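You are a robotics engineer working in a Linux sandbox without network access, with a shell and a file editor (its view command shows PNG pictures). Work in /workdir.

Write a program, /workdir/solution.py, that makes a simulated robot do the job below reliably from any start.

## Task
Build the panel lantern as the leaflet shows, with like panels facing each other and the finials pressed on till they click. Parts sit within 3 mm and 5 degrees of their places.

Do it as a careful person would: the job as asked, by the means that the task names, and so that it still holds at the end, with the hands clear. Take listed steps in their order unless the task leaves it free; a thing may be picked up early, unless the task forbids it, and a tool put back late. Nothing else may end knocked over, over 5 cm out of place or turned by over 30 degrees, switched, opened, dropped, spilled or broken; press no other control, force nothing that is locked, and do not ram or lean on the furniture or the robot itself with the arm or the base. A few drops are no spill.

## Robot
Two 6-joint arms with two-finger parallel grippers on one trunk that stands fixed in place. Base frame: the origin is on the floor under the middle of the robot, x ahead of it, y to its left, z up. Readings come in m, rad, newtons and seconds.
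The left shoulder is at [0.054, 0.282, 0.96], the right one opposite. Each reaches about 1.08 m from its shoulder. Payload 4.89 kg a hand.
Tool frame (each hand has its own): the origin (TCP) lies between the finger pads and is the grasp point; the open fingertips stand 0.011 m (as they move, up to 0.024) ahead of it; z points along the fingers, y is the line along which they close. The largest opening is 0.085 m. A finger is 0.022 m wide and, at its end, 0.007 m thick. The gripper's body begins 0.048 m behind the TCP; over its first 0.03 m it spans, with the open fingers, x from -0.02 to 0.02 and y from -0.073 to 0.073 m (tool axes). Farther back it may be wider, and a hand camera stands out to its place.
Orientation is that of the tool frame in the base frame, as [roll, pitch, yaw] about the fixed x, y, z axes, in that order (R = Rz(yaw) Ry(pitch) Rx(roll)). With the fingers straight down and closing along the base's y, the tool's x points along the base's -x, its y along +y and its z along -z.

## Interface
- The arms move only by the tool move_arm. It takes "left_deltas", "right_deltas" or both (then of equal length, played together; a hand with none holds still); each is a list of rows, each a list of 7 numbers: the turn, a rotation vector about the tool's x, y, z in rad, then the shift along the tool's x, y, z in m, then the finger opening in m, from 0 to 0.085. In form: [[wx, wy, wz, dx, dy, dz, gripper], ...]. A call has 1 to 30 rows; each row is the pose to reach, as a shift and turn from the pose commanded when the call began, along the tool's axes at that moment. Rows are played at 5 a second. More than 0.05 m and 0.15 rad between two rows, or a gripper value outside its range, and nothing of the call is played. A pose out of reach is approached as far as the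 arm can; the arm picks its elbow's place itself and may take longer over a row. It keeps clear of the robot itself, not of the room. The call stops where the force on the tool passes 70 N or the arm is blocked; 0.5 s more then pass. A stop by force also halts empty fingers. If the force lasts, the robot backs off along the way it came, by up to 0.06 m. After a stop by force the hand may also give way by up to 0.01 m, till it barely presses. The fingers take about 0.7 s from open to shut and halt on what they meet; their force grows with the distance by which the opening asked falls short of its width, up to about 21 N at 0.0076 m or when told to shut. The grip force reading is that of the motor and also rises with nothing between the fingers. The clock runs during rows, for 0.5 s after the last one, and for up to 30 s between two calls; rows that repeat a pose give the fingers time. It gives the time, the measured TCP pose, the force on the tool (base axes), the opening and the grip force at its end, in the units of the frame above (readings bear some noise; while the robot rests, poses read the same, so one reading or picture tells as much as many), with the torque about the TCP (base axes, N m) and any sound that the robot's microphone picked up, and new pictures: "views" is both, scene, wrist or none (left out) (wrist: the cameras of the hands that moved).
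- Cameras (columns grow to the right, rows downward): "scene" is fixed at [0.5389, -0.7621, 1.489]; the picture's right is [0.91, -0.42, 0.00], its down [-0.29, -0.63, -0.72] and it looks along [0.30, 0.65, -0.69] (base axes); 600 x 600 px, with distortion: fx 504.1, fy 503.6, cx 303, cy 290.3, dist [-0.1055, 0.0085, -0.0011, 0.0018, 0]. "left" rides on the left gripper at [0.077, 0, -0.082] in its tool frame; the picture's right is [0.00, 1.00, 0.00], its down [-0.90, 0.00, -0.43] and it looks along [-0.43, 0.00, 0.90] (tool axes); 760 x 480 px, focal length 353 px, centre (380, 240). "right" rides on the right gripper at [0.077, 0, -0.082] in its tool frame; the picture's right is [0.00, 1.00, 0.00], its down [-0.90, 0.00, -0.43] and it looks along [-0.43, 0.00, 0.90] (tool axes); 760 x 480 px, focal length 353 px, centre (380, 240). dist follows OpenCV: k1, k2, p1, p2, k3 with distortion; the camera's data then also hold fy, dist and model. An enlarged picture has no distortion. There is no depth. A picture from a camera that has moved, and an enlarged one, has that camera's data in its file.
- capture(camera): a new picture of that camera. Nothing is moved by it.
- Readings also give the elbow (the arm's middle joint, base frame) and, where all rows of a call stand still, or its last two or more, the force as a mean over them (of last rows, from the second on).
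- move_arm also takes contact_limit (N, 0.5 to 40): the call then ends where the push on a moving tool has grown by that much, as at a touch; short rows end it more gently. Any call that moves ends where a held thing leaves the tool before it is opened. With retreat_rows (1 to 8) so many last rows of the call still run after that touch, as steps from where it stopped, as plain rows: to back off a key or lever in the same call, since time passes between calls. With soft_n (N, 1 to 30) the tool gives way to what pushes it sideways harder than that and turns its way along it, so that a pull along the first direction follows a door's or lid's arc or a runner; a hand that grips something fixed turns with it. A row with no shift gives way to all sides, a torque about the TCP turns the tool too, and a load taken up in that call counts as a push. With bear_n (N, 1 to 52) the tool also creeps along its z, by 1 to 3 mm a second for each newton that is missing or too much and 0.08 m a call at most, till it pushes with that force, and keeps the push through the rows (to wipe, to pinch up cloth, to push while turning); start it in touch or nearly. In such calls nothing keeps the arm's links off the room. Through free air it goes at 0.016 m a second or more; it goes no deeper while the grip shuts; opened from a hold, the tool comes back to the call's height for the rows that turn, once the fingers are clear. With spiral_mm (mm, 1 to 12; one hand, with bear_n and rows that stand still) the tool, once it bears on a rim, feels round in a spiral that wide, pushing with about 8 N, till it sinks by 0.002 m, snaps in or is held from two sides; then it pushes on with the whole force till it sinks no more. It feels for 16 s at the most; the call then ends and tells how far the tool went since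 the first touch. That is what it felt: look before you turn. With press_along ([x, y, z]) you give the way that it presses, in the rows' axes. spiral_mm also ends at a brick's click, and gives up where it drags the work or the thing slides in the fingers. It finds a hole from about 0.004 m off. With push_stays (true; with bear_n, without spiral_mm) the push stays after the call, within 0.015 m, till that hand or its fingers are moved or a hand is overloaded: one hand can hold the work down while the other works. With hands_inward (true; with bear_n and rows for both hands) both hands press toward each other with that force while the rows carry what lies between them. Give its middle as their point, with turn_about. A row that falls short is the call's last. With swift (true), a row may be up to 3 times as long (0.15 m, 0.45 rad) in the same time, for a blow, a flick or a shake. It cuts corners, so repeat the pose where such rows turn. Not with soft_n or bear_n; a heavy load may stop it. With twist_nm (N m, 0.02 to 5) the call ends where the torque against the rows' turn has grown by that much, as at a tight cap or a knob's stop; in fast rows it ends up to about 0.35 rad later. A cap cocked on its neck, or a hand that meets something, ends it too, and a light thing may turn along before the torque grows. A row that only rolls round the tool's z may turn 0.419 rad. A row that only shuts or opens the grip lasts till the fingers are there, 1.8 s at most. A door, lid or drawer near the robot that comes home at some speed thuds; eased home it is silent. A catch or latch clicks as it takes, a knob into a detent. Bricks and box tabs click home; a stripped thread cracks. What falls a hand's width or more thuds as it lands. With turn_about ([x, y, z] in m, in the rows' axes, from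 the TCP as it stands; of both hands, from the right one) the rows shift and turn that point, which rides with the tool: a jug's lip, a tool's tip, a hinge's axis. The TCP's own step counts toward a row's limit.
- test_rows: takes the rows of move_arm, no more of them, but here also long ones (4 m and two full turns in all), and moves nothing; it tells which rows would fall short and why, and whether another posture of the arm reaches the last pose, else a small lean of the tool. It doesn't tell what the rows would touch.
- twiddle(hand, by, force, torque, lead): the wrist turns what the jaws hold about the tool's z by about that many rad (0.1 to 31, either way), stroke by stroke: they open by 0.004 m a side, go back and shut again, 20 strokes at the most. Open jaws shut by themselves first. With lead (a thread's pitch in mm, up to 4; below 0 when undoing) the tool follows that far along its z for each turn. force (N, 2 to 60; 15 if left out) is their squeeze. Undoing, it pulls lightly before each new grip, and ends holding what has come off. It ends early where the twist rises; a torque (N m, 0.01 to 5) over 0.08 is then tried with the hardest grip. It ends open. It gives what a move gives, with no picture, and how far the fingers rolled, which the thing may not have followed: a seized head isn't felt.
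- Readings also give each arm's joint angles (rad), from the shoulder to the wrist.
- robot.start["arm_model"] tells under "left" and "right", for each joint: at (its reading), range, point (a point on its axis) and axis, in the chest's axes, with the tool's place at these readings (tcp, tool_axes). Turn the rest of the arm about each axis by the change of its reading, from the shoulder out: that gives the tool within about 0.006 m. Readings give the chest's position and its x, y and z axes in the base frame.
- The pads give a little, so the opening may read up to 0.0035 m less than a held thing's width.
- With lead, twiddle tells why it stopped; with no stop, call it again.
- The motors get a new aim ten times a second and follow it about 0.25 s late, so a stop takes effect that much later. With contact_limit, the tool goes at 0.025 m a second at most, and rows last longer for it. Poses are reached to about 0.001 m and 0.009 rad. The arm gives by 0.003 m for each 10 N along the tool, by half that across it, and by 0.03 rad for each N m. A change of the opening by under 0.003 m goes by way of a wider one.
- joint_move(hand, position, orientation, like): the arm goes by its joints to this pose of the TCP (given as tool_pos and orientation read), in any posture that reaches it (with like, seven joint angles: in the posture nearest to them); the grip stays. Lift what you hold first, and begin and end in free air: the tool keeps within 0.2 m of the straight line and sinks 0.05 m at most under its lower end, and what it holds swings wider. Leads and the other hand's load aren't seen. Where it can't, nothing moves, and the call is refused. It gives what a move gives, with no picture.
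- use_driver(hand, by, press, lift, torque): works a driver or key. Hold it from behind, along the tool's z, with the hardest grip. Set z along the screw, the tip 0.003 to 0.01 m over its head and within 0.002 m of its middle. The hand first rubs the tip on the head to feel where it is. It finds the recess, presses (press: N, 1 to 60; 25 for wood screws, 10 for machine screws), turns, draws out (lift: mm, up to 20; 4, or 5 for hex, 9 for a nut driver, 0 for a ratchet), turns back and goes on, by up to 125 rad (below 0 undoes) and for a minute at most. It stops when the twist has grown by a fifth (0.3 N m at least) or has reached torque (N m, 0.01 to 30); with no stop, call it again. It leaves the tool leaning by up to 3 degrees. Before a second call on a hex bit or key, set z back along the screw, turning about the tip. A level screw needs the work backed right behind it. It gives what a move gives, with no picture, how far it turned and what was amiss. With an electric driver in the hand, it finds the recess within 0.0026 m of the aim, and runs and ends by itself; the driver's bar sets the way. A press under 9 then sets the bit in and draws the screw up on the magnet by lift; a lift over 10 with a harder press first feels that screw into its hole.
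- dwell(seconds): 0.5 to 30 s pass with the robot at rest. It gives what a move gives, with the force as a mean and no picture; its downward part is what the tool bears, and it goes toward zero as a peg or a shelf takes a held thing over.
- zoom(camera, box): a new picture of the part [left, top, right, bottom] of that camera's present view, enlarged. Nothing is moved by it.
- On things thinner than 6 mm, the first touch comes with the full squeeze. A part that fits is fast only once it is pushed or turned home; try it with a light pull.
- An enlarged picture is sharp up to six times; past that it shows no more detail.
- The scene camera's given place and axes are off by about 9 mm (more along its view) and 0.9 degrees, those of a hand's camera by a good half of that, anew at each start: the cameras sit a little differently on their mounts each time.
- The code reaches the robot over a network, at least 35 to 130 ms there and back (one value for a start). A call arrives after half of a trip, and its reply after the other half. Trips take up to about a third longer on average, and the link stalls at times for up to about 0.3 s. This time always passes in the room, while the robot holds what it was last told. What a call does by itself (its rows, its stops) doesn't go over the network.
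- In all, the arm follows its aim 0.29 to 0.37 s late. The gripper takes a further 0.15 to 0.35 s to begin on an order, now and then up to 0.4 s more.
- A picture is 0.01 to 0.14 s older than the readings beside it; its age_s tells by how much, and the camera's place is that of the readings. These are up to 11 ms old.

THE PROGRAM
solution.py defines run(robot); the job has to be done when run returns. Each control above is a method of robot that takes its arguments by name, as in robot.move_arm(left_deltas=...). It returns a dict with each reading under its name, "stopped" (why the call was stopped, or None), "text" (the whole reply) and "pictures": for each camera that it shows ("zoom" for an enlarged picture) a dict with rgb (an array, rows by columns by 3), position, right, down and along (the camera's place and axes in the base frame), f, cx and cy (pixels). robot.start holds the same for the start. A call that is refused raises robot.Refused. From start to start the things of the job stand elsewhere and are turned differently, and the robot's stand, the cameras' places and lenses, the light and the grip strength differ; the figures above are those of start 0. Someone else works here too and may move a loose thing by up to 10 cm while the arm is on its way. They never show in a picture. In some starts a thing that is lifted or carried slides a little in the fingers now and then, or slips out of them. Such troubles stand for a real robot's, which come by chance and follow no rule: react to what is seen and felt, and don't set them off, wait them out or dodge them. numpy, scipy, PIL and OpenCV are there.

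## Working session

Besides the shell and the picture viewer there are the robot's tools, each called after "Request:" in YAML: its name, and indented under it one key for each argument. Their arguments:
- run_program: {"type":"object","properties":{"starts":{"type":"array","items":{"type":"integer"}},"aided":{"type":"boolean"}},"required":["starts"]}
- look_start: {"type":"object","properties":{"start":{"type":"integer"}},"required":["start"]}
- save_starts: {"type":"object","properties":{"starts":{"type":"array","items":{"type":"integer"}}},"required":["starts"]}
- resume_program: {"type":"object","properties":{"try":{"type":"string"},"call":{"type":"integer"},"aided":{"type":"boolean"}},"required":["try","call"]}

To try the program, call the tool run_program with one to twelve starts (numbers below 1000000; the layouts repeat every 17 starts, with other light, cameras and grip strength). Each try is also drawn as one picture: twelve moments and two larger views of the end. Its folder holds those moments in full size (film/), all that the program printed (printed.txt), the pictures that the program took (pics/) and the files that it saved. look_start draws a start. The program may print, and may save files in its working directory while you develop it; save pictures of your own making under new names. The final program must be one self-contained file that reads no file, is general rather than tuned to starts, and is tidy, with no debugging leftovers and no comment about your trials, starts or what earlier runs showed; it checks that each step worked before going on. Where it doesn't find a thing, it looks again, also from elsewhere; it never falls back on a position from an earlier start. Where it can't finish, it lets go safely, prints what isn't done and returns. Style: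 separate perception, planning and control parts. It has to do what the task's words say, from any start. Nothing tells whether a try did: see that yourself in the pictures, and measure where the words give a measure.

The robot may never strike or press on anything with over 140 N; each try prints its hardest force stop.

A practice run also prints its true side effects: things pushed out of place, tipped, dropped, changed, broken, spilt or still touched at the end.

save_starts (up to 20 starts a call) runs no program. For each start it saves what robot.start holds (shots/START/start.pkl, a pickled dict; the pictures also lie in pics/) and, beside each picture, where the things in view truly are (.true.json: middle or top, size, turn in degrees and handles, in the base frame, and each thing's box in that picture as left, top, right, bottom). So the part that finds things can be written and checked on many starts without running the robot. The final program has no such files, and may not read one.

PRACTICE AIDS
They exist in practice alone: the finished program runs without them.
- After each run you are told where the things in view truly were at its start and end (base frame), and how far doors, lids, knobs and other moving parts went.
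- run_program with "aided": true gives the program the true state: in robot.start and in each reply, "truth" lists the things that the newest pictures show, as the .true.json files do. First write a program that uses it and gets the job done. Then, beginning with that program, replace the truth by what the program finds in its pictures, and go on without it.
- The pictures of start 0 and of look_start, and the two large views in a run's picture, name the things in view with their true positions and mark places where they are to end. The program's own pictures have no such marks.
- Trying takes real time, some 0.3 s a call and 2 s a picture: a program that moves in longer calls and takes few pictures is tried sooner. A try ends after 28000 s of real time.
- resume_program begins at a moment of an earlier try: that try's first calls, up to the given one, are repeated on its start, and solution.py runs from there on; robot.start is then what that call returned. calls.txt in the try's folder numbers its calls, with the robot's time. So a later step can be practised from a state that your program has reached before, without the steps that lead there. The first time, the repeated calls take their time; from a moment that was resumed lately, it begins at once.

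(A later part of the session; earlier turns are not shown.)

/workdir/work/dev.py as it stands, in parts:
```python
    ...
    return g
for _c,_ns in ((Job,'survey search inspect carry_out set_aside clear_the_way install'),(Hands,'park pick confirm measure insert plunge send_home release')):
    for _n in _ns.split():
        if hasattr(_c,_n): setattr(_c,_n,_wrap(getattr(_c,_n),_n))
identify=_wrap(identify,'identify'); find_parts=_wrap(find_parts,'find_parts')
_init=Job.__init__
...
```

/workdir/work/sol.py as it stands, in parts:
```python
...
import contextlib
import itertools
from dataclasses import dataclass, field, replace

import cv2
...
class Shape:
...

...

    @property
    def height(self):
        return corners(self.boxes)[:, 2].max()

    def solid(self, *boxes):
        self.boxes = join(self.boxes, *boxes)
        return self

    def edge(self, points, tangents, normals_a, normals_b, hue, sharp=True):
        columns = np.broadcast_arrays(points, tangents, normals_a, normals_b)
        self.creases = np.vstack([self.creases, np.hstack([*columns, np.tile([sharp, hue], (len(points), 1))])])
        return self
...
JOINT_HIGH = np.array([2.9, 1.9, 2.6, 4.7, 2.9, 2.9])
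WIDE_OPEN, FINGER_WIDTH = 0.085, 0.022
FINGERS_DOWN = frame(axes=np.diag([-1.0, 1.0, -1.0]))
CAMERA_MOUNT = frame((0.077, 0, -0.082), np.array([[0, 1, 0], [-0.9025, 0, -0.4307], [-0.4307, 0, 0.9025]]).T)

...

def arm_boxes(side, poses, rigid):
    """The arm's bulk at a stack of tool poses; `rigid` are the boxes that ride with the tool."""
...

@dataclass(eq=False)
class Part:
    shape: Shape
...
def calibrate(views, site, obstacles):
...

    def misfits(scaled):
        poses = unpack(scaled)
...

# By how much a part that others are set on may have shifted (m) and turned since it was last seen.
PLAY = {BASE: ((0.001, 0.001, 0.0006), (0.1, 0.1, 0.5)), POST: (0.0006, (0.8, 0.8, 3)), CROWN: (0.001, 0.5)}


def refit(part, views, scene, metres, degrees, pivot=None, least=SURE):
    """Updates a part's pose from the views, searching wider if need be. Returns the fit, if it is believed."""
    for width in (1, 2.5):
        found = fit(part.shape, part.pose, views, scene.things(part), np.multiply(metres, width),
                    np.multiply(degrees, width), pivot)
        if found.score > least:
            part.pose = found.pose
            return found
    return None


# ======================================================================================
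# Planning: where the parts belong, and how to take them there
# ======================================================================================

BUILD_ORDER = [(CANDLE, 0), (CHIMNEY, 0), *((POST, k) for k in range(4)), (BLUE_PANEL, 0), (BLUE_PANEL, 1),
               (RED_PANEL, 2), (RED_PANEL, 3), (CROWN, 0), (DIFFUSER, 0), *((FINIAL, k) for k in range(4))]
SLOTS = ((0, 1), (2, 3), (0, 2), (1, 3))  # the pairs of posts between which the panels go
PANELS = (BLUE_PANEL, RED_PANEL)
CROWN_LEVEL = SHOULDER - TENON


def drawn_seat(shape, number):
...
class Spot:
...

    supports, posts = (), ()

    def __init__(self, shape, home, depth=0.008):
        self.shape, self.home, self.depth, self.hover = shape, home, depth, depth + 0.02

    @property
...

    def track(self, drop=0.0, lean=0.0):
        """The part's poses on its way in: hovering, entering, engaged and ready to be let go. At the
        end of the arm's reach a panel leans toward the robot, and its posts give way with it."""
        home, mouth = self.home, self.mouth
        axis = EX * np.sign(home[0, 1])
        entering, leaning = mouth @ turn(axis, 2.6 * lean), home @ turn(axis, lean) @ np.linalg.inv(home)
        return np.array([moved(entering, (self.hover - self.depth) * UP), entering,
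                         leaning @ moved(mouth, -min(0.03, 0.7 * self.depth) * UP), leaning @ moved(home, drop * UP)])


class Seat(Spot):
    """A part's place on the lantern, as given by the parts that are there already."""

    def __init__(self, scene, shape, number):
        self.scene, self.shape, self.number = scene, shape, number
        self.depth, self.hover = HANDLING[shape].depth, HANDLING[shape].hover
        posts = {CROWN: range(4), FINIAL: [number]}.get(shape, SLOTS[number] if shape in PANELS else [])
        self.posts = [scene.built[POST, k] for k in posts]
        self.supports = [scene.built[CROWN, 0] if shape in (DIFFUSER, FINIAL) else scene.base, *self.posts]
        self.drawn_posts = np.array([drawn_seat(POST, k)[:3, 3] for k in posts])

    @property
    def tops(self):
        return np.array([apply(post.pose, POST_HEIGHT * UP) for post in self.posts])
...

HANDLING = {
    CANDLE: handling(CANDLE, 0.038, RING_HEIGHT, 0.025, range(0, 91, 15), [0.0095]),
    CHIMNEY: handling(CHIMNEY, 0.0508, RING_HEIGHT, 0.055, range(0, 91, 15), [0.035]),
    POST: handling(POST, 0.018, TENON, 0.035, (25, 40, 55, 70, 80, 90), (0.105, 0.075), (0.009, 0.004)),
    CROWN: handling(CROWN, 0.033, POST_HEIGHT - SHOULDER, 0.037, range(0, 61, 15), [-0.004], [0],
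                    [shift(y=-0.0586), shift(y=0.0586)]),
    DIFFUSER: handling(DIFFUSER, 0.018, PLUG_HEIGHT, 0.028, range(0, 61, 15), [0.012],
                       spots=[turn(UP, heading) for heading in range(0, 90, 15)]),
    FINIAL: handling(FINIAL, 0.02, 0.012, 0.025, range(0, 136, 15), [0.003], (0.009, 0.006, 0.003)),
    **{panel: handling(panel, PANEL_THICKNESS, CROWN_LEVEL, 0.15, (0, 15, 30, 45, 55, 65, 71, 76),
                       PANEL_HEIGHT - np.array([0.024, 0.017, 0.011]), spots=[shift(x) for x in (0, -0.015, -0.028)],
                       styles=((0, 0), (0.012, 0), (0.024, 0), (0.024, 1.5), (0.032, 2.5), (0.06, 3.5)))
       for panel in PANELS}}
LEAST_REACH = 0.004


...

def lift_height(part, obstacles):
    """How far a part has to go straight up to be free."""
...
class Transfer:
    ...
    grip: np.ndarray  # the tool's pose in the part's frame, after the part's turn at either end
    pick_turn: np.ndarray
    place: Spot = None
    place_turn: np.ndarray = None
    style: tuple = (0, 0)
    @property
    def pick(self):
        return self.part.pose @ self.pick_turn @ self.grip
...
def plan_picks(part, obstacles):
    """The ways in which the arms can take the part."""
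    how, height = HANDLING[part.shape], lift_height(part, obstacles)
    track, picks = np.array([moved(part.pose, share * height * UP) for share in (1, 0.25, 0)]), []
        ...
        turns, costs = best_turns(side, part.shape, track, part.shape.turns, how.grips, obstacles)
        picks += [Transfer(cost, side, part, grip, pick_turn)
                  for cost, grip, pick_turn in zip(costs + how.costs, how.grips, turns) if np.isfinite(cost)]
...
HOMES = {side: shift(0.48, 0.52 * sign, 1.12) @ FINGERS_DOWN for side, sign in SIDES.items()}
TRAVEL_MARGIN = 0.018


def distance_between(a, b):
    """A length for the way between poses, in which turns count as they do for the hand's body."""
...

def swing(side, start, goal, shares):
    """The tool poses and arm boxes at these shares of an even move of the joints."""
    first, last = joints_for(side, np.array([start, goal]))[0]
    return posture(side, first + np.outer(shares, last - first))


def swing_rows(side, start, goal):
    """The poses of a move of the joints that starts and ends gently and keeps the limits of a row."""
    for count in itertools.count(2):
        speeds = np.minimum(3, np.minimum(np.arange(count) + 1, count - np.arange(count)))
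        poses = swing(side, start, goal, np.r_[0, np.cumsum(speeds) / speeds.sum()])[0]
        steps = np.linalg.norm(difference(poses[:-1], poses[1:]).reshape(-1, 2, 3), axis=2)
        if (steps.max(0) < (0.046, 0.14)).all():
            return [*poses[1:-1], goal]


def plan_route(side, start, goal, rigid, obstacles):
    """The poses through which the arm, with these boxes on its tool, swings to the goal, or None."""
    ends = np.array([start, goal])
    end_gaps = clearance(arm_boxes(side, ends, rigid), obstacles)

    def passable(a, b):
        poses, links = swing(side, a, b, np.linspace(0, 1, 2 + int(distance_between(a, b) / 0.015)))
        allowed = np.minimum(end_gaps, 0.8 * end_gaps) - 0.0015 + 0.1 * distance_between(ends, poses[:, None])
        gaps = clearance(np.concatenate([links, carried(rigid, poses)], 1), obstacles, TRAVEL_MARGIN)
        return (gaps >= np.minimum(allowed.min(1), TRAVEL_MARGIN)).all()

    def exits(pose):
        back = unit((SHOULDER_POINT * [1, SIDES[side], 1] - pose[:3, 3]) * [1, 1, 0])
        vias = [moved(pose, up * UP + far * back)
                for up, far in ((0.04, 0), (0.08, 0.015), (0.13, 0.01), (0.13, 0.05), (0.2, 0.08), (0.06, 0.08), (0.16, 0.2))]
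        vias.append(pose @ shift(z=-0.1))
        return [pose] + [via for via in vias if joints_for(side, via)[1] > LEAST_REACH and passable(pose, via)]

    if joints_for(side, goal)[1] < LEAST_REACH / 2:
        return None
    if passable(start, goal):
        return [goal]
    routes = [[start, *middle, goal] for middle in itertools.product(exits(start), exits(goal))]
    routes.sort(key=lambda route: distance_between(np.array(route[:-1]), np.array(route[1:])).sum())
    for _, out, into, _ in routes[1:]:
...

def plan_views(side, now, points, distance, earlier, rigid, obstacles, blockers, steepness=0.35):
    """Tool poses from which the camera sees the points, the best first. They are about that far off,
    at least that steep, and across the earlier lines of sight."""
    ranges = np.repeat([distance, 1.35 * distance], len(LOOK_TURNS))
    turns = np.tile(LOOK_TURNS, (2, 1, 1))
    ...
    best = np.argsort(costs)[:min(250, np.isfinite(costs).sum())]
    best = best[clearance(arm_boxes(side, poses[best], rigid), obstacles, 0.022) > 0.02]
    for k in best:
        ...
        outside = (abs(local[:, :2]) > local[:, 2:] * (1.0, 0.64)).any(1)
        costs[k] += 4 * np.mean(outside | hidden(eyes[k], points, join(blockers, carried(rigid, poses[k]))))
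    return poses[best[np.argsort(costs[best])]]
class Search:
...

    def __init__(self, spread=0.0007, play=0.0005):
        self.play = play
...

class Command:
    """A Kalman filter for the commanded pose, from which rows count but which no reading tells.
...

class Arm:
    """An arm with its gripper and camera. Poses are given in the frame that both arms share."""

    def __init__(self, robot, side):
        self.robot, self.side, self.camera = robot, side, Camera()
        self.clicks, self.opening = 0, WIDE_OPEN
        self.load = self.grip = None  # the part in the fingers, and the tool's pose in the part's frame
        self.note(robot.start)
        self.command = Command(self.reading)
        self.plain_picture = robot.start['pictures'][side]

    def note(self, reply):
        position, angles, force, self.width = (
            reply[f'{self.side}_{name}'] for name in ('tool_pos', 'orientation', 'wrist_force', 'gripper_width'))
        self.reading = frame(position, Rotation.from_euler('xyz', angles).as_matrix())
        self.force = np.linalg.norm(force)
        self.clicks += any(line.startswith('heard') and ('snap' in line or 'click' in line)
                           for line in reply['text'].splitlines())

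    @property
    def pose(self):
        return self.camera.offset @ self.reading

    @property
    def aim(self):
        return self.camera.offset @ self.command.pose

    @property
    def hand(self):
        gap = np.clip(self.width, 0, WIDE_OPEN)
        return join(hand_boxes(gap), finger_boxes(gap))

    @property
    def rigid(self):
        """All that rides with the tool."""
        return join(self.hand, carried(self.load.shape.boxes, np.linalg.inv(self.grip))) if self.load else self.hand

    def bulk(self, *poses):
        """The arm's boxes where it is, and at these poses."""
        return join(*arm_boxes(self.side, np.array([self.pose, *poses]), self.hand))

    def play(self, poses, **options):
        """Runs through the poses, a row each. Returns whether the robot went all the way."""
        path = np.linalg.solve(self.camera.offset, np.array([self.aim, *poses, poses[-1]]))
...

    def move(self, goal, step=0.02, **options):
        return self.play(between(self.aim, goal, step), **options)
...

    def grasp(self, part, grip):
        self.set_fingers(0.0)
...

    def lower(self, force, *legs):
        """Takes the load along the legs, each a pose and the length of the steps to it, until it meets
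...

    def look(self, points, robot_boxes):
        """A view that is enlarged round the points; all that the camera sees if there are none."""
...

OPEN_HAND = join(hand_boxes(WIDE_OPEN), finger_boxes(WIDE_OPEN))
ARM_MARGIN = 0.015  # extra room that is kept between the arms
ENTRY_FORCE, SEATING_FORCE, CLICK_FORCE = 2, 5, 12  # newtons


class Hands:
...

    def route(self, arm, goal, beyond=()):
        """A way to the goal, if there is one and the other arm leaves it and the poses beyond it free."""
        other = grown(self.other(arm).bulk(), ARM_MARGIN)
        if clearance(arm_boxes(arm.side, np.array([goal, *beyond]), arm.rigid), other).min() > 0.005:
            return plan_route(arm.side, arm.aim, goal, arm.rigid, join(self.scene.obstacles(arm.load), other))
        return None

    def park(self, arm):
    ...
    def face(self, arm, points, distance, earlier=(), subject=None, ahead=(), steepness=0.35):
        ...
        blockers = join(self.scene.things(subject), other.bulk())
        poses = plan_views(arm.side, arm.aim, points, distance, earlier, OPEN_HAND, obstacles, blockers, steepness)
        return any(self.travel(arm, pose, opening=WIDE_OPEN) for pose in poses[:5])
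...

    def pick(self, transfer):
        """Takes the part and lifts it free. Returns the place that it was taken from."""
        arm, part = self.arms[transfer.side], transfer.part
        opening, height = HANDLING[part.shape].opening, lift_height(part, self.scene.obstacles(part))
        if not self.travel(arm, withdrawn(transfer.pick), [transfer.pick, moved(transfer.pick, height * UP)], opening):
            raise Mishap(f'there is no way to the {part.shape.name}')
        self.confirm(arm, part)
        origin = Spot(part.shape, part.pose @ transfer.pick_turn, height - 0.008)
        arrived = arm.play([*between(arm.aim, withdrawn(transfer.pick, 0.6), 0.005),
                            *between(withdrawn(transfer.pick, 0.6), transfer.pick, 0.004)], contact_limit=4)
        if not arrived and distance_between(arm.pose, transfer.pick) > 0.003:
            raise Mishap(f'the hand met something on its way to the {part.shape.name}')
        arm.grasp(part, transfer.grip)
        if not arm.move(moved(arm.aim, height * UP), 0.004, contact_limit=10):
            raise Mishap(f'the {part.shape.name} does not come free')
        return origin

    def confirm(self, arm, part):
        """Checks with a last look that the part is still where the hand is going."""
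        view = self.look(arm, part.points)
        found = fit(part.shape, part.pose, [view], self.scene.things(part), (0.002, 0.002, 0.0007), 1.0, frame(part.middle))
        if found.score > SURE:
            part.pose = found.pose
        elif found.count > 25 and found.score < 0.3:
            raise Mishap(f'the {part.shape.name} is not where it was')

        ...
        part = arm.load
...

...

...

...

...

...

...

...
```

```bash
cd /workdir/work; cp -r src src_019; python3 - <<'EOF'
import re
def sub(path, old, new):
    s=open(path).read(); assert s.count(old)==1,(path,old[:60],s.count(old)); open(path,'w').write(s.replace(old,new))
def cut(path, start, end, new):
    s=open(path).read(); i=s.index(start); j=s.index(end,i) if end else len(s); open(path,'w').write(s[:i]+new+s[j:])

sub('src/a_geometry.py','import itertools\n','import itertools\nimport re\n')

# ---- robot
p='src/c1_robot.py'
sub(p,"WIDE_OPEN, FINGER_WIDTH = 0.085, 0.022\n","WIDE_OPEN, FINGER_WIDTH = 0.085, 0.022\nSLIDE = 0.018  # room that is left under a load, which may slide down in the fingers\n")
cut(p,"def arm_boxes",None,'''def whole_hand(opening):
    return join(hand_boxes(opening), finger_boxes(opening))


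def arm_boxes(side, poses, hand, load=join()):
    """The arm's bulk at a stack of tool poses; the boxes of hand and load are in the tool's frame."""
    return np.concatenate([posture(side, joints_for(side, poses)[0])[1], carried(join(hand, load), poses),
                           carried(load, moved(poses, -SLIDE * UP))], 1)


''')

# ---- survey
p='src/d2_survey.py'
cut(p,"# By how much a part that others",None,'''# By how much a part that others are set on may have shifted (m) and turned since it was last seen.
PLAY = {BASE: ((0.001, 0.001, 0.0006), (0.1, 0.1, 0.5)), POST: (0.0006, (0.8, 0.8, 3)), CROWN: (0.001, 0.5)}


def refit(part, views, scene, metres, degrees, pivot=None, least=SURE, shifts=(0,)):
    """Updates a part's pose from the views, if the fit is believed, and returns the fit. A close fit
    is kept unless a looser one, which starts from one of the shifts, is clearly better."""
    known, pivot = scene.things(part), frame(part.middle) if pivot is None else pivot
    best = fit(part.shape, part.pose, views, known, metres, degrees, pivot)
    bar = best.score + 0.05
    for by in shifts:
        found = fit(part.shape, moved(part.pose, by), views, known, np.multiply(metres, 2.5),
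                    np.multiply(degrees, 2.5), moved(pivot, by))
        if found.score > bar and found.count > 0.5 * best.count:
            best, bar = found, found.score
    if best.score > least:
        part.pose = best.pose
    return best


def refit_supports(parts, views, scene):
    for part in parts:
        refit(part, views, scene, *PLAY[part.shape], part.pose, least=0.35)


''')

# ---- grasps
p='src/e1_grasps.py'
sub(p,'''    supports, posts = (), ()

    def __init__(self, shape, home, depth=0.008):
        self.shape, self.home, self.depth, self.hover = shape, home, depth, depth + 0.02
''','''    supports, posts, aside = (), (), 0

    def __init__(self, shape, home, depth=0.008):
        self.shape, self.home, self.depth, self.hover = shape, home, depth, depth + SLIDE + 0.01
''')
cut(p,"    def track(self, drop","class Seat",'''    def track(self, drop=0.0, lean=0.0):
        """The part's poses on its way in: to be measured, hovering, entering, engaged and to be let go.
        At the end of the arm's reach a panel leans toward the robot, and its posts give way with it."""
        home, mouth = self.home, self.mouth
        axis = EX * np.sign(home[0, 1])
        entering, leaning = mouth @ turn(axis, 2.6 * lean), home @ turn(axis, lean) @ np.linalg.inv(home)
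        hovering = moved(entering, (self.hover - self.depth) * UP)
        return np.array([moved(hovering, self.aside), hovering, entering,
                         leaning @ moved(mouth, -min(0.03, 0.7 * self.depth) * UP), leaning @ moved(home, drop * UP)])

    def holds(self, part):
        """Whether the part sits here. It cannot be too low, so that is put down to the pictures."""
        offset = part.middle - Part(self.shape, self.home).middle
        offset[2] = max(offset[2] - 0.0007, 0)
        tilt = angle_between(part.pose[:3, 2], self.home[:3, 2])
        return np.linalg.norm(offset) < 0.0027 and (tilt < 4.2 or (self.shape is CHIMNEY and tilt > 175.8))


''')
sub(p,'''        self.drawn_posts = np.array([drawn_seat(POST, k)[:3, 3] for k in posts])
''','''        self.drawn_posts = np.array([drawn_seat(POST, k)[:3, 3] for k in posts])
        if shape in PANELS:
            self.aside = 0.022 * unit(scene.base.pose[:3, 3] - self.home[:3, 3])
''')
cut(p,"    def misfit","@dataclass\nclass Handling","\n")
cut(p,"HANDLING = {","LEAST_REACH = ",'''HANDLING = {
    CANDLE: handling(CANDLE, 0.038, RING_HEIGHT, 0.033, range(0, 91, 15), [0.0095]),
    CHIMNEY: handling(CHIMNEY, 0.0508, RING_HEIGHT, 0.067, range(0, 91, 15), [0.035]),
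    POST: handling(POST, 0.018, TENON, 0.045, (25, 40, 55, 70, 80, 90), (0.1, 0.075), (0.009, 0.004)),
    CROWN: handling(CROWN, 0.033, POST_HEIGHT - SHOULDER, 0.046, range(0, 61, 15), [-0.004], [0],
                    [shift(y=-0.0586), shift(y=0.0586)]),
    DIFFUSER: handling(DIFFUSER, 0.018, PLUG_HEIGHT, 0.033, range(0, 61, 15), [0.012],
                       spots=[turn(UP, heading) for heading in range(0, 90, 15)]),
    FINIAL: handling(FINIAL, 0.02, 0.012, 0.034, range(0, 136, 15), [0.003], (0.009, 0.006, 0.003)),
    **{panel: handling(panel, PANEL_THICKNESS, CROWN_LEVEL, 0.149, (0, 15, 30, 45, 55, 65, 71, 76),
                       PANEL_HEIGHT - np.array([0.036, 0.026, 0.018, 0.011]),
                       spots=[shift(x) for x in (0, -0.015, -0.028)],
                       styles=((0, 0), (0.012, 0), (0.024, 0), (0.024, 1.5), (0.032, 2.5), (0.06, 3.5)))
       for panel in PANELS}}
''')
cut(p,"def lift_height","@dataclass\nclass Transfer",'''def free_height(part, obstacles):
    """How far a part has to go straight up to be free."""
    heights = np.array([0.015, 0.02, 0.03, 0.045, 0.06, 0.09, 0.12, 0.135, 0.15, 0.16])
    lifted = carried(part.shape.boxes, moved(np.tile(part.pose, (len(heights), 1, 1)), np.outer(heights, UP)))
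    return min(heights[clearance(lifted, obstacles) > 0.006], default=heights[-1])


''')
sub(p,'''    pick_turn: np.ndarray
    place: Spot = None''','''    pick_turn: np.ndarray
    lift: float
    place: Spot = None''')
sub(p,'''    @property
    def track(self):
        return self.place.track(*self.style) @ self.place_turn
''','''    @property
    def lifted(self):
        return moved(self.pick, self.lift * UP)

    @property
    def track(self):
        return self.place.track(*self.style) @ self.place_turn

    def resembles(self, other):
        return self.side == other.side and distance_between(self.grip, other.grip) < 0.03
''')
sub(p,"HANDLING[part.shape], lift_height(part, obstacles)","HANDLING[part.shape], free_height(part, obstacles) + SLIDE")
sub(p,"Transfer(cost, side, part, grip, pick_turn)","Transfer(cost, side, part, grip, pick_turn, height)")

# ---- paths
p='src/e2_paths.py'
cut(p,"def swing(side","SIGHT = ",'''def swing(side, start, goal, shares):
    """The tool poses at these shares of an even move of the joints."""
    first, last = joints_for(side, np.array([start, goal]))[0]
    return posture(side, first + np.outer(shares, last - first))[0]


def swing_rows(side, start, goal):
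    """The poses of a move of the joints that starts and ends gently and keeps the limits of a row."""
    for count in itertools.count(2):
        speeds = np.minimum(3, np.minimum(np.arange(count) + 1, count - np.arange(count)))
        poses = swing(side, start, goal, np.r_[0, np.cumsum(speeds) / speeds.sum()])
        steps = np.linalg.norm(difference(poses[:-1], poses[1:]).reshape(-1, 2, 3), axis=2)
        if (steps.max(0) < (0.046, 0.14)).all():
            return [*poses[1:-1], goal]


def raised(side, pose, steps):
    """Those poses in reach that lie above this one and toward the shoulder, by pairs of lengths."""
    back = unit((SHOULDER_POINT * [1, SIDES[side], 1] - pose[:3, 3]) * [1, 1, 0])
    vias = [moved(pose, up * UP + far * back) for up, far in steps]
    return [via for via in vias if joints_for(side, via)[1] > LEAST_REACH]


def plan_route(side, start, goal, hand, load, obstacles):
    """The poses through which the arm swings to the goal, or None."""
    ends = np.array([start, goal])
    end_gaps = clearance(arm_boxes(side, ends, hand, load), obstacles)

    def passable(a, b):
        poses = swing(side, a, b, np.linspace(0, 1, 2 + int(distance_between(a, b) / 0.015)))
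        allowed = np.minimum(end_gaps, 0.8 * end_gaps) - 0.0015 + 0.1 * distance_between(ends, poses[:, None])
        gaps = clearance(arm_boxes(side, poses, hand, load), obstacles, TRAVEL_MARGIN)
        return (gaps >= np.minimum(allowed.min(1), TRAVEL_MARGIN)).all()

    def exits(pose):
        vias = raised(side, pose, EXITS) + raised(side, pose @ shift(z=-0.1), [(0, 0)])
        return [pose] + [via for via in vias if passable(pose, via)]

    def stops(*poses):
        return [pose for pose in poses if pose is not start and pose is not goal] + [goal]

    if joints_for(side, goal)[1] < LEAST_REACH / 2:
        return None
    if passable(start, goal):
        return [goal]
    outs, intos = exits(start), exits(goal)
    pairs = sorted(itertools.product(outs, intos), key=lambda pair: distance_between(
        np.array([start, *pair]), np.array([*pair, goal])).sum())
    for out, into in pairs:
        if passable(out, into):
            return stops(out, into)
    for middle in swing(side, start, goal, [0.5, 0.3, 0.7]):
        for via in raised(side, middle, DETOURS):
            out = next((pose for pose in outs if passable(pose, via)), None)
            into = None if out is None else next((pose for pose in intos if passable(via, pose)), None)
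            if into is not None:
                return stops(out, via, into)
    return None


def has_route(transfer, obstacles):
    shape = transfer.part.shape
    hand, load = whole_hand(HANDLING[shape].width), carried(shape.boxes, np.linalg.inv(transfer.grip))
    return bool(plan_route(transfer.side, transfer.lifted, transfer.track[0] @ transfer.grip, hand, load, obstacles))


''')
sub(p,"TRAVEL_MARGIN = 0.018\n","""TRAVEL_MARGIN = 0.018
EXITS = ((0.04, 0), (0.08, 0.015), (0.13, 0.01), (0.13, 0.05), (0.2, 0.08), (0.06, 0.08), (0.16, 0.2))
DETOURS = ((0.15, 0.05), (0.25, 0.1), (0.3, 0.25))
""")
sub(p,"earlier, rigid, obstacles, blockers, steepness=0.35","earlier, obstacles, blockers, steepness")
sub(p,'''    ranges = np.repeat([distance''','''    hand = whole_hand(WIDE_OPEN)
    ranges = np.repeat([distance''')
sub(p,"poses[best], rigid)","poses[best], hand)")
sub(p,"carried(rigid, poses[k])","carried(hand, poses[k])")
sub(p,"spread=0.0007, play=0.0005","spread=0.001, play=0.0006")

# ---- arm
p='src/f1_arm.py'
cut(p,"class Command:","class Arm:","")
cut(p,"    def __init__(self, robot, side)","    def move(self",'''    def __init__(self, robot, side):
        self.robot, self.side, self.camera = robot, side, Camera()
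        self.opening = WIDE_OPEN
        self.load = self.grip = None  # the part in the fingers, and the tool's pose in the part's frame
        self.grasped_at = None  # the tool's pose when it took the load
        self.clicked = False  # whether a catch was heard to take, and not to give way since
        self.note(robot.start)
        self.commanded = self.reading  # rows count from this pose, which no reading tells exactly
        self.plain_picture = robot.start['pictures'][side]

    def call(self, control, **arguments):
        try:
            return control(**arguments)
        except self.robot.Refused as refusal:
            raise Mishap(f'the robot refused: {refusal}') from refusal

    def note(self, reply):
        position, angles, force, self.width = (
            reply[f'{self.side}_{name}'] for name in ('tool_pos', 'orientation', 'wrist_force', 'gripper_width'))
        self.reading = frame(position, Rotation.from_euler('xyz', angles).as_matrix())
        self.force = np.linalg.norm(force)
        for sound in re.findall(r'snap|click|pop', ' '.join(re.findall(r'heard.*', reply['text']))):
            self.clicked = sound != 'pop'

    @property
    def pose(self):
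        return self.camera.offset @ self.reading

    @property
    def aim(self):
        return self.camera.offset @ self.commanded

    @property
    def eye(self):
        return (self.pose @ CAMERA_MOUNT)[:3, 3]

    @property
    def hand(self):
        return whole_hand(np.clip(self.width, 0, WIDE_OPEN))

    @property
    def load_boxes(self):
        return carried(self.load.shape.boxes, np.linalg.inv(self.grip)) if self.load else join()

    def bulk(self, *poses):
        """The arm's boxes where it is, and at these poses."""
        return join(*arm_boxes(self.side, np.array([self.pose, *poses]), self.hand))

    def play(self, poses, **options):
        """Runs through the poses, a row each. Returns whether the robot went all the way."""
        path = np.linalg.solve(self.camera.offset, np.array([self.aim, *poses, poses[-1]]))
        length, stopped = distance_between(path[:-1], path[1:]).sum(), None
        while len(path) > 1 and not stopped:
            steps = difference(path[0], path[1:31])
            count = 1 + np.cumprod(np.linalg.norm(np.diff(steps[:, 3:], axis=0), axis=1) < 0.148).sum()
            rows = np.c_[steps[:, 3:], steps[:, :3], np.full(len(steps), self.opening)][:count]
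            reply = self.call(self.robot.move_arm, **{f'{self.side}_deltas': rows.tolist()}, views='none', **options)
            self.note(reply)
            self.commanded, stopped = path[count], reply['stopped']
            if stopped:
                way = np.array([pose for a, b in zip(path, path[1:count + 1]) for pose in (a, *between(a, b, 0.0002))])
                self.commanded = way[np.argmin(distance_between(way, self.reading))]
            path = path[count:]
        self.follow_reading(length, 'measured one' in (stopped or ''))
        self.follow_load()
        return not stopped

    def follow_reading(self, length, anew):
        """After a free move the reading scatters about the commanded pose, and so tells a little of it."""
        miss = difference(self.commanded, self.reading)
        if anew or (self.force < 2 and distance_between(self.commanded, self.reading) > 0.008):
            self.commanded = self.reading
        elif self.force < 2 and length > 0.002:
            self.commanded = self.commanded @ displacement(miss * np.repeat([0.4, 0.2 * (length > 0.1)], 3))

    def follow_load(self):
        part = self.load
        if part:
            part.pose = self.pose @ np.linalg.inv(self.grip)
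            if self.width < 0.5 * HANDLING[part.shape].width:
                self.load = None
                raise Mishap(f'the {part.shape.name} slipped out of the fingers')

''')
cut(p,"    def grasp(self","    def lower",'''    def grasp(self, part, grip, planned):
        """Shuts the fingers. They centre the part; in their own plane the hand's miss stays in the grip."""
        self.set_fingers(0.0)
        width = HANDLING[part.shape].width
        if not max(width - 0.005, 0.5 * width) < self.width < width + 0.005:
            raise Mishap(f'the fingers closed to {1000 * self.width:.0f} mm on the {part.shape.name}')
        self.load, self.grasped_at, self.clicked = part, self.pose, False
        self.grip = grip @ displacement(difference(planned, self.pose) * [1, 0, 1, 0, 1, 0])

    def let_go(self, opening):
        """Opens the fingers and draws the hand back."""
        self.load = None
        self.set_fingers(opening)
        self.move(withdrawn(self.aim), 0.008)

''')
cut(p,"    def look(self",None,'''    def rise(self, track):
        """Raises the load along its track, to the first pose of that."""
        above = [pose for pose in track[:0:-1] if pose[2, 3] > self.load.pose[2, 3] + 0.002]
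        stops = [self.aim, *(pose @ self.grip for pose in (*above, track[0]))]
        self.play([pose for a, b in zip(stops, stops[1:]) for pose in between(a, b, 0.006)])

    def look(self, points, robot_boxes):
        """A view that is enlarged round the points; all that the camera sees if there are none."""
        plain = self.plain_picture
        size = np.array(plain['rgb'].shape[1::-1])
        low, share = np.zeros(2), 1.0
        if points is not None:
            local = apply(np.linalg.inv(self.pose @ CAMERA_MOUNT @ self.camera.error), points)
            pixels = (plain['cx'], plain['cy']) + plain['f'] * local[:, :2] / np.maximum(local[:, 2:], 0.01)
            pixels = np.clip(pixels, 0, size)
            share = np.clip(((np.ptp(pixels, axis=0) + 50) / size).max(), 0.2, 1)
            low = np.clip((pixels.min(0) + pixels.max(0) - share * size) / 2, 0, (1 - share) * size)
        reply = self.call(self.robot.zoom, camera=self.side, box=[round(v) for v in (*low, *(low + share * size))])
        return View(reply['pictures']['zoom'], self.camera, robot_boxes)


''')

# ---- hands
p='src/f2_hands.py'
sub(p,"OPEN_HAND = join(hand_boxes(WIDE_OPEN), finger_boxes(WIDE_OPEN))\n","")
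sub(p,"ENTRY_FORCE, SEATING_FORCE, CLICK_FORCE = 2, 5, 12  # newtons\n","ENTRY_FORCE, SEATING_FORCE, CLICK_FORCES = 2, 5, (3, 6, 12)  # newtons\nMEASURES, PLUNGES = 5, 7  # how often a load is measured at its place, and tried after each time\n")
sub(p,'''        if clearance(arm_boxes(arm.side, np.array([goal, *beyond]), arm.rigid), other).min() > 0.005:
            return plan_route(arm.side, arm.aim, goal, arm.rigid, join(self.scene.obstacles(arm.load), other))
        return None
''','''        if clearance(arm_boxes(arm.side, np.array([goal, *beyond]), arm.hand, arm.load_boxes), other).min() < 0.005:
            return None
        obstacles = join(self.scene.obstacles(arm.load), other)
        return plan_route(arm.side, arm.aim, goal, arm.hand, arm.load_boxes, obstacles)
''')
sub(p,"earlier, OPEN_HAND, obstacles","earlier, obstacles")
sub(p,'''    def route(self, arm''','''    def both_views(self, points):
        return [self.look(arm, points) for arm in self.arms.values()]

    def route(self, arm''')
cut(p,"    def pick(self",None,'''    def pick(self, transfer):
        """Takes the part and lifts it free."""
        arm, part = self.arms[transfer.side], transfer.part
        beyond = [transfer.pick, transfer.lifted]
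        if not self.travel(arm, withdrawn(transfer.pick), beyond, HANDLING[part.shape].opening):
            raise Mishap(f'there is no way to the {part.shape.name}')
        found = refit(part, [self.look(arm, part.points)], self.scene, (0.0007, 0.0007, 0.0003), 0.5)
        if found.count > 25 and found.score < 0.3:
            raise Mishap(f'the {part.shape.name} is not where it was')
        goal, near = transfer.pick, withdrawn(transfer.pick, 0.6)
        arrived = arm.play([*between(arm.aim, near, 0.005), *between(near, goal, 0.004)], contact_limit=4)
        if not arrived and distance_between(arm.pose, goal) > 0.003:
            raise Mishap(f'the hand met something on its way to the {part.shape.name}')
        arm.grasp(part, transfer.grip, goal)
        if not arm.move(moved(arm.aim, transfer.lift * UP), 0.004, contact_limit=10):
            raise Mishap(f'the {part.shape.name} does not come free')

    def measure(self, arm, place):
        """Finds the load in the fingers, and what it is to be set on, in the same two pictures.
        The load may have slid between the pads, downward as the hand is now or as it was at the grasp."""
        part = arm.load
        views = self.both_views(np.vstack([part.points, place.points]))
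        refit_supports(place.supports, views, self.scene)
        now, then = (arm.pose[:3, :3] @ unit(pose[2, :3] * [-1, 0, -1]) for pose in (arm.pose, arm.grasped_at))
        ways = [now, then] if angle_between(now, then) > 20 else [now]
        slides = [length * way for way in ways for length in (0.002, 0.01, 0.018, 0.026)]
        refit(part, views, self.scene, (0.0013, 0.0005, 0.0013), (0.7, 1.5, 1), arm.pose, 0.35, slides)
        arm.grip = np.linalg.solve(part.pose, arm.pose)

    def insert(self, transfer):
        """Carries the load to its place and feels it in, until it is as deep as it has to be."""
        arm, place, part = self.arms[transfer.side], transfer.place, transfer.part
        helper, tools = self.other(arm), transfer.track @ arm.grip
        ahead = [tools[1], tools[-1], withdrawn(tools[-1])]
        if not self.travel(arm, tools[0], ahead):
            raise Mishap(f'there is no way to the place of the {part.shape.name}')
        points = np.vstack([place.points, *[part.middle] * 4])
        sights = [UP, part.pose[:3, 0]] if part.shape in PANELS else [unit(points.mean(0) - arm.eye)]
        for _ in range(MEASURES):
            self.face(helper, points, 0.22, sights, part, ahead)
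            sights.append(unit(points.mean(0) - helper.eye))
            self.measure(arm, place)
            if joints_for(arm.side, transfer.track @ arm.grip)[1].min() < 0:
                raise Mishap(f'the {part.shape.name} has slid so that its place is out of reach')
            for pose in transfer.track[:2]:
                arm.move(pose @ arm.grip)
            if self.feel_in(arm, transfer) and self.send_home(arm, transfer):
                return
            arm.rise(transfer.track)
        raise Mishap(f'the {part.shape.name} does not go in')

    def feel_in(self, arm, transfer):
        """Lowers the load lightly, at one point after another round the mouth, until it engages.
        Gives up at once where it meets something too high up: then it is not where it was measured."""
        search = Search()
        for _ in range(PLUNGES):
            _, _, mouth, engaged, _ = moved(transfer.track, search.offset)
            arm.lower(ENTRY_FORCE, (moved(mouth, 0.003 * UP), 0.003), (moved(mouth, -0.003 * UP), 0.001))
            tried = (arm.load.pose - mouth)[:3, 3] + search.offset
            if tried[2] > 0.004:
                break
            if tried[2] < -0.002 and arm.lower(ENTRY_FORCE + 1, (engaged, 0.0015)) < 0.0015:
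                return True
            search.rule_out(tried)
            arm.rise([moved(mouth, max(0.003, tried[2] + 0.003) * UP), mouth, engaged])
        return False

    def send_home(self, arm, transfer):
        """Takes an engaged load down the rest of its way. Returns whether it got there."""
        place, part = transfer.place, arm.load
        if part.shape in PANELS and place.posts:
            span = np.linalg.norm(np.subtract(*place.tops))
            self.measure(arm, place)
            if np.linalg.norm(np.subtract(*place.tops)) > span + 0.002:
                return False  # it has missed a groove and pushes the posts apart
        *_, engaged, end = transfer.track
        end = moved(end, (part.pose - engaged)[:3, 3] * [1, 1, 0] * (part.shape not in PANELS))
        if transfer.style[0]:
            return arm.lower(SEATING_FORCE, (end, 0.004)) < 0.003
        if (part.pose - end)[2, 3] > 0.008 and arm.lower(SEATING_FORCE, (moved(end, 0.004 * UP), 0.004)) > 0.004:
            return False
        if part.shape is FINIAL and place.posts:
            for force in CLICK_FORCES:
                if not arm.clicked:
                    arm.lower(force, (moved(end, -0.001 * (1 + force) * UP), 0.001))
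            return arm.clicked
        return arm.lower(ENTRY_FORCE + 1, (moved(end, -0.004 * UP), 0.001)) < 0.004 + 0.003

    def put_back(self, transfer, origin):
        """Takes the load back to where it came from; failing that, lowers it until it rests on something."""
        arm = self.arms[transfer.side]
        place = Spot(transfer.part.shape, origin, max(transfer.lift - SLIDE - 0.01, 0.008))
        try:
            self.insert(replace(transfer, place=place, place_turn=np.eye(4), style=(0, 0)))
        except Mishap:
            if arm.load:
                arm.lower(ENTRY_FORCE, (moved(arm.load.pose, -0.25 * UP), 0.004))


''')
EOF
python3 - <<'EOF'
s=open('/workdir/work/src/g_job.py').read()
i=s.index("    def inspect(self, part)")
s=s[:i]+'''    def inspect(self, part):
        """Takes a close look at a part. Returns whether it is there."""
        scene = self.scene
        floor = scene.floor(*apply(np.linalg.inv(scene.site), part.middle)[:2])
        if part.shape in BULK and part.points[:, 2].min() < floor[2] + 0.015:
            found = identify(part.shape, floor, self.close_views(part.shape, floor, part), scene.things(part))
            part.pose = found.pose if found.score > SURE else part.pose
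            return found.score > SURE
        views = self.hands.views_of(part.points, 0.25, 2, part)
        heights = np.outer((0, 0.008, 0.016, 0.024, 0.032), UP)
        return refit(part, views, scene, 0.0012, 1.5, least=0.45, shifts=heights).score > 0.45

    def locate(self, part, poses):
        """Looks for a part at these poses, and returns whether it is at one of them. If it isn't, it is
        struck from the scene and searched for on the table."""
        near = part.middle
        for pose in poses:
            part.pose = pose
            if self.inspect(part):
                return True
        self.scene.parts.remove(part)
        if part.shape in BULK:
            self.search(part.shape, len(self.scene.loose(part.shape)) + 1, near)
        return False

    def sits(self, part, place, views):
        """Whether the part is in its place. Where the views do not show that, a closer look decides."""
        expected = part.pose
        found = refit(part, views, self.scene, 0.001, 1.2, least=0.4, shifts=np.outer((0, 0.007), UP))
        return (found.score > 0.4 and place.holds(part)) or (self.locate(part, [expected]) and place.holds(part))

    def plan(self, part, places):
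        """The best transfer to the first of the places that allows one. Grips that have failed count less."""
        obstacles = self.scene.obstacles(part)
        picks = plan_picks(part, obstacles)
        for pick in picks:
            pick.cost += 0.7 * sum(map(pick.resembles, self.failures))
        transfers = (transfer for place in places for transfer in plan_transfers(picks, place, obstacles)[:6])
        return next((transfer for transfer in transfers if has_route(transfer, obstacles)), None)

    def choose(self, seat):
        """The loose part that is best taken to the seat. One that is nearly in it comes first."""
        def distance(part):
            return np.linalg.norm(part.middle - Part(seat.shape, seat.home).middle)

        parts = sorted(self.scene.loose(seat.shape), key=distance)
        if len(parts) == 1 or distance(parts[0]) < 0.05:
            return parts[0]
        transfers = [transfer for part in parts if (transfer := self.plan(part, [seat]))]
        return min(transfers, key=lambda t: t.cost + distance(t.part)).part if transfers else parts[0]

    def carry_out(self, transfer):
        """Moves a part to its place, and returns whether it sits there. After a mishap the hand is left
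        empty and clear, and the part is looked for."""
        hands, part, place = self.hands, transfer.part, transfer.place
        arm, opening = hands.arms[transfer.side], HANDLING[part.shape].opening
        origin, home = part.pose @ transfer.pick_turn, place.home @ transfer.place_turn
        try:
            hands.pick(transfer)
            hands.insert(transfer)
        except Mishap:
            self.failures.append(transfer)
            if arm.load:
                hands.put_back(transfer, origin)
            arm.let_go(opening)
            self.locate(part, [pose for pose in (origin, home) if np.hypot(*(pose - part.pose)[:2, 3]) < 0.04])
            raise
        arm.let_go(opening)
        if part.shape is FINIAL and place.posts and not arm.clicked:
            raise Mishap('the finial has come loose again')
        part.pose, views = home, hands.both_views(part.points)
        refit_supports(place.supports[:1], views, self.scene)
        return self.sits(part, place, views)

    def set_aside(self, part):
        transfer = self.plan(part, free_spots(self.scene, part))
        if transfer:
            self.carry_out(transfer)
        return transfer is not None

    def clear_the_way(self):
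        """Fetches the finials that the finished lantern would put out of reach."""
        for part in self.scene.loose(FINIAL):
            picks = plan_picks(part, join(self.scene.obstacles(part), finished_lantern(self.scene)))
            if min((pick.cost for pick in picks), default=np.inf) > 2.5 and self.locate(part, [part.pose]):
                self.set_aside(part)

    def install(self, shape, number):
        """Makes one try at a step of the leaflet, or at what has to be done before it."""
        scene, seat = self.scene, Seat(self.scene, shape, number)
        if not scene.loose(shape) and shape in BULK:
            self.search(shape, 1, scene.site[:3, 3])
        if not scene.loose(shape):
            raise Mishap(f'no {shape.name} is to be found')
        part = self.choose(seat)
        if shape in BULK and not self.locate(part, [part.pose]):
            raise Mishap(f'the {shape.name} is not where it was')
        if shape is FINIAL or not seat.holds(part):
            transfer = self.plan(part, [seat])
            if not transfer:
                self.make_room(part)
                raise Mishap(f'the {shape.name} cannot be taken straight to its place')
            if not self.carry_out(transfer):
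                raise Mishap(f'the {shape.name} does not sit in its place')
        scene.built[shape, number] = part

    def make_room(self, part):
        """Sets a part aside, or else the nearest loose part that can be."""
        def distance(other):
            return np.linalg.norm(other.middle - part.middle)

        others = {part, *(other for shape in LOOSE_PARTS for other in self.scene.loose(shape))}
        for other in sorted(others, key=distance):
            if distance(other) < 0.15 and self.set_aside(other):
                return

    def review(self):
        """Looks over the top of the lantern, and takes back the steps whose parts have been put out of place."""
        scene, crown = self.scene, self.scene.built[CROWN, 0]
        views = self.hands.views_of(np.vstack([crown.points, crown.points + 0.025 * UP]), 0.24, 2, crown)
        refit_supports([crown], views, scene)
        for step, part in list(scene.built.items()):
            if part.shape in (DIFFUSER, FINIAL):
                del scene.built[step]
                if self.sits(part, Seat(scene, *step), views):
                    scene.built[step] = part

    def assemble(self):
        """Takes the steps that are not done yet, in their order."""
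        for shape, number in BUILD_ORDER:
            self.failures = []
            for _ in range(TRIES):
                try:
                    if (shape, number) not in self.scene.built:
                        self.install(shape, number)
                    break
                except Mishap as mishap:
                    print(f'Trying again: {mishap}.')
            else:
                raise Mishap(f'the {shape.name} could not be fitted')

    def build(self):
        self.survey()
        with contextlib.suppress(Mishap):
            self.clear_the_way()
        for _ in range(2):
            if len(self.scene.built) < len(BUILD_ORDER):
                self.assemble()
                self.review()


def run(robot):
    job = Job(robot)
    try:
        job.build()
    except Mishap as mishap:
        print(f'Giving up: {mishap}.')
    for arm in job.hands.arms.values():
        with contextlib.suppress(Mishap):
            job.hands.park(arm)
    missing = [shape.name for shape, number in BUILD_ORDER if (shape, number) not in job.scene.built]
    print(f'Not done: {", ".join(missing)}.' if missing else 'The lantern is built.')
'''
s=s.replace("        self.hands = Hands(robot, self.scene)\n","        self.hands = Hands(robot, self.scene)\n        self.failures = []  # the transfers that went wrong in the present step\n").replace("TRIES = 5","TRIES = 6")
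open('/workdir/work/src/g_job.py','w').write(s)
s=open('/workdir/work/t_plan.py').read()
s=s.replace("""rigid=S.join(S.hand_boxes(how.width),S.finger_boxes(how.width),S.carried(shape.boxes,np.linalg.inv(t.grip)))
            r=S.plan_route(t.side,S.moved(t.pick,S.lift_height(part,ob)*S.UP),t.track[0]@t.grip,rigid,ob)""","r=S.has_route(t,ob)")
s=s.replace("'' if r else ' NOROUTE'","('/%d'%(1000*(0.119-t.grip[2,3])) if shape in S.PANELS else '')+('' if r else ' NOROUTE')")
open('/workdir/work/t_plan.py','w').write(s)
s=open('/workdir/work/dev.py').read()
s=s.replace("'survey search inspect carry_out set_aside clear_the_way install'","'survey search inspect sits carry_out set_aside clear_the_way install review'").replace("'park pick confirm measure insert plunge send_home release'","'park pick measure insert feel_in send_home put_back'")
s=s.replace("identify=_wrap(","_ro=Search.rule_out\ndef _r(s,o): _log('ruled out',o*1000); _ro(s,o)\nSearch.rule_out=_r\nidentify=_wrap(")
open('/workdir/work/dev.py','w').write(s)
s=open('/workdir/work/st.py').read()
s=s.replace("'< plunge True'","'< send_home True'").replace("if '< plunge False' in l: out.append('-'); tot[cur][1]+=1","if 'ruled out' in l: out.append('-'); tot[cur][1]+=1\n        if '< send_home False' in l: out.append('h')\n        if '< feel_in False' in l: out.append('f')\n        if '> inspect' in l and '> sits' in ''.join(L[L.index(l)-6:L.index(l)]): out.append('i')")
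open('/workdir/work/st.py','w').write(s)
EOF
python3 build.py; python3 -c "
import sol as S,numpy as np
np.set_printoptions(precision=1,suppress=True)
s=S.Search()
for i in range(7): s.rule_out(s.offset); print(s.offset[:2]*1000,end='')
"; (python3 t_plan.py 0 1 2 3 4 5 6 7 8 > p1.txt 2>&1 &  python3 t_plan.py 9 10 11 12 13 14 15 16 > p2.txt 2>&1; wait); cat p1.txt p2.txt
```

```text
[-0.7 -0.3][0.8 0.3][-0.4  1.1][ 0.2 -1.1][-1.2 -0.5][0.6 1.7][ 1.2 -0.3]0: ca0 r30 0.8|ch0 r45^ 0.6|po0 l55 1.1|po1 l40 0.5|po2 l25 0.4|po3 l25 0.4|bl0 l76^ 9.4 (0.032, 2.5)/-5|bl1 l45 4.4/-6|re2 r30 1.2/-8|re3 l30 1.1/-8|cr0 r30 0.5|di0 r30 0.4|fi0 r45 1.1|fi1 r45^ 1.6|fi2 r30 0.7|fi3 r30 0.8|10s
1: ca0 r30 0.7|ch0 r30 0.4|po0 l40 0.5|po1 l25 0.4|po2 l25 0.4|po3 l25 0.4|bl0 l65^ 4.8 (0.012, 0)/-2|bl1 l30 1.3/-8|re2 r15 0.9/9|re3 l15 0.8/9|cr0 r30 0.4|di0 r30 0.4|fi0 r30 0.9|fi1 l30 0.8|fi2 r15 0.7|fin 3 NOPLAN(right)|13s
2: ca0 r30 0.6|ch0 r30 0.7|po0 l40 0.5|po1 l25 0.4|po2 l25 0.4|po3 l25 0.4|bl0 l65^ 4.8 (0.012, 0)/-2|bl1 l30 1.3/-8|re2 r15 0.9/9|re3 l15 0.8/9|cr0 r30 0.4|di0 r30 0.4|fi0 r30 0.8|fi1 l30 0.8|fi2 r30 0.7|fi3 r30 0.8|14s
3: ca0 l30 0.6|ch0 r30 0.4|po0 l40 0.5|po1 l25 0.4|po2 l25 0.4|po3 l25 0.4|bl0 l55^ 4.3/-11|bl1 l15 1.0/9|re2 l30 1.0/-8|re3 l15 0.5/9|cr0 r30 0.4|di0 r30 0.4|fi0 l30 0.8|fi1 l30 0.8|fi2 r15 0.7|fi3 r30 0.8|15s
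4: ca0 r30 0.6|ch0 r30 0.3|po0 r25 0.5|po1 l40 0.5|po2 l40 0.5|po3 l25 0.4|bl0 r45 4.5/-6|bl1 l45 2.5/-6|re2 r15 0.5/9|re3 l30 1.3/-8|cr0 r30 0.4|di0 r30 0.3|fi0 r30 0.8|fi1 r30 0.8|fi2 r15 0.7|fi3 r30 0.7|15s
5: ca0 l30 0.6|ch0 r30 0.4|po0 l25 0.4|po1 l25 0.4|po2 l25 0.4|po3 l25 0.4|bl0 l45 3.9/-6|bl1 l15 0.6/9|re2 l15 0.7/9|re3 l15 0.4/9|cr0 r30 0.5|di0 r30 0.4|fi0 l30 0.8|fi1 l30 0.8|fi2 r30 0.9|fi3 r30 0.8|12s
6: ca0 r30 0.7|ch0 r30 0.4|po0 l40 0.5|po1 l25 0.4|po2 l25 0.4|po3 l25 0.4|bl0 l65^ 4.8 (0.012, 0)/-2|bl1 l30 1.3/-8|re2 r15 0.9/9|re3 l15 0.8/9|cr0 r30 0.4|di0 r30 0.3|fi0 r30 0.8|fi1 l30 0.8|fi2 r30 0.8|fi3 r30 0.8|13s
7: ca0 l30 0.6|ch0 r30 0.4|po0 l40 0.5|po1 l25 0.4|po2 l25 0.4|po3 l25 0.4|bl0 l65^ 4.8 (0.012, 0)/-2|bl1 l30 1.3/-8|re2 r15 0.9/9|re3 l15 0.8/9|cr0 r30 0.4|di0 r30 0.4|fi0 r45^ 1.2|fi1 l30 0.8|fi2 r15 0.8|fi3 l30 0.8|13s
8: ca0 l30 0.6|ch0 l30 0.4|po0 l25 0.4|po1 l25 0.4|po2 l25 0.4|po3 l25 0.4|bl0 l45 3.9/-6|bl1 l15 0.6/9|re2 l15 0.7/9|re3 l15 0.4/9|cr0 r30 0.5|di0 r30 0.4|fi0 l30 0.8|fi1 l45 2.1|fi2 r15 0.7|fin 3 NOPLAN()|9s
9: ca0 l30 0.7|ch0 r30 0.3|po0 r25 0.5|po1 l40 0.5|po2 l40 0.5|po3 l25 0.4|bl0 r45 4.5/-6|bl1 l45 2.5/-6|re2 r15 0.5/9|re3 l30 1.3/-8|cr0 r30 0.4|di0 r30 0.4|fi0 r30 0.8|fi1 r30 0.8|fi2 r90 3.1|fi3 r30 0.7|13s
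10: ca0 r30 0.6|ch0 l30 0.4|po0 l40 0.5|po1 l25 0.4|po2 l25 0.4|po3 l25 0.4|bl0 l65^ 4.8 (0.012, 0)/-2|bl1 l30 1.3/-8|re2 r15 0.9/9|re3 l15 0.8/9|cr0 r30 0.4|di0 r30 0.4|fi0 r30 0.8|fi1 l30 0.8|fi2 r15 0.7|fi3 r30 0.8|13s
11: ca0 l30 0.6|ch0 r30 0.4|po0 l55 1.1|po1 l40 0.5|po2 l25 0.4|po3 l25 0.4|bl0 l76^ 9.4 (0.032, 2.5)/-5|bl1 l45 4.4/-6|re2 r30 1.2/-8|re3 l30 1.1/-8|cr0 r30 0.5|di0 r30 0.4|fi0 r45 1.1|fi1 l45 1.1|fi2 r30 0.8|fi3 r30 0.8|13s
12: ca0 r30 0.6|ch0 r30 0.4|po0 l40 0.5|po1 l25 0.4|po2 l25 0.4|po3 l25 0.4|bl0 l65^ 4.8 (0.012, 0)/-2|bl1 l30 1.3/-8|re2 r15 0.9/9|re3 l15 0.8/9|cr0 r30 0.4|di0 r30 0.4|fi0 r30 0.8|fi1 l30 0.8|fi2 r15 0.7|fi3 r90 3.4|13s
13: ca0 r30 0.6|ch0 r30 0.3|po0 r40 0.6|po1 l40 0.5|po2 l25 0.4|po3 l25 0.4|bl0 r55 4.8/-11|bl1 l30 1.9/0|re2 r15 0.5/9|re3 l30 1.0/-8|cr0 r30 0.4|di0 r30 0.3|fi0 r30 0.8|fi1 l30 0.9|fi2 r15 0.7|fi3 r30 0.7|14s
14: ca0 r30 0.6|ch0 r30 0.4|po0 l40 0.5|po1 l25 0.4|po2 l25 0.4|po3 l25 0.4|bl0 l55^ 4.3/-11|bl1 l15 1.0/9|re2 l30 1.0/-8|re3 l15 0.5/9|cr0 r30 0.4|di0 r30 0.4|fi0 l30 0.8|fi1 r30 2.3|fi2 r45^ 1.4|fi3 r30 0.8|12s
15: ca0 r30 0.7|ch0 r45^ 0.6|po0 l40 0.5|po1 l25 0.4|po2 l25 0.4|po3 l25 0.4|bl0 l55^ 4.3/-11|bl1 l15 1.0/9|re2 l30 1.0/-8|re3 l15 0.5/9|cr0 r30 0.4|di0 r30 0.4|fi0 l30 0.8|fi1 l30 0.8|fi2 r15 0.7|fi3 r30 0.8|13s
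16: ca0 l30 0.6|ch0 r30 0.4|po0 l25 0.4|po1 l25 0.4|po2 l25 0.4|po3 l25 0.4|bl0 l45 3.9/-6|bl1 l15 0.6/9|re2 l15 0.7/9|re3 l15 0.4/9|cr0 r30 0.5|di0 r30 0.4|fi0 l30 0.8|fi1 l30 0.8|fi2 l30 0.8|fi3 l30 0.9|13s
```

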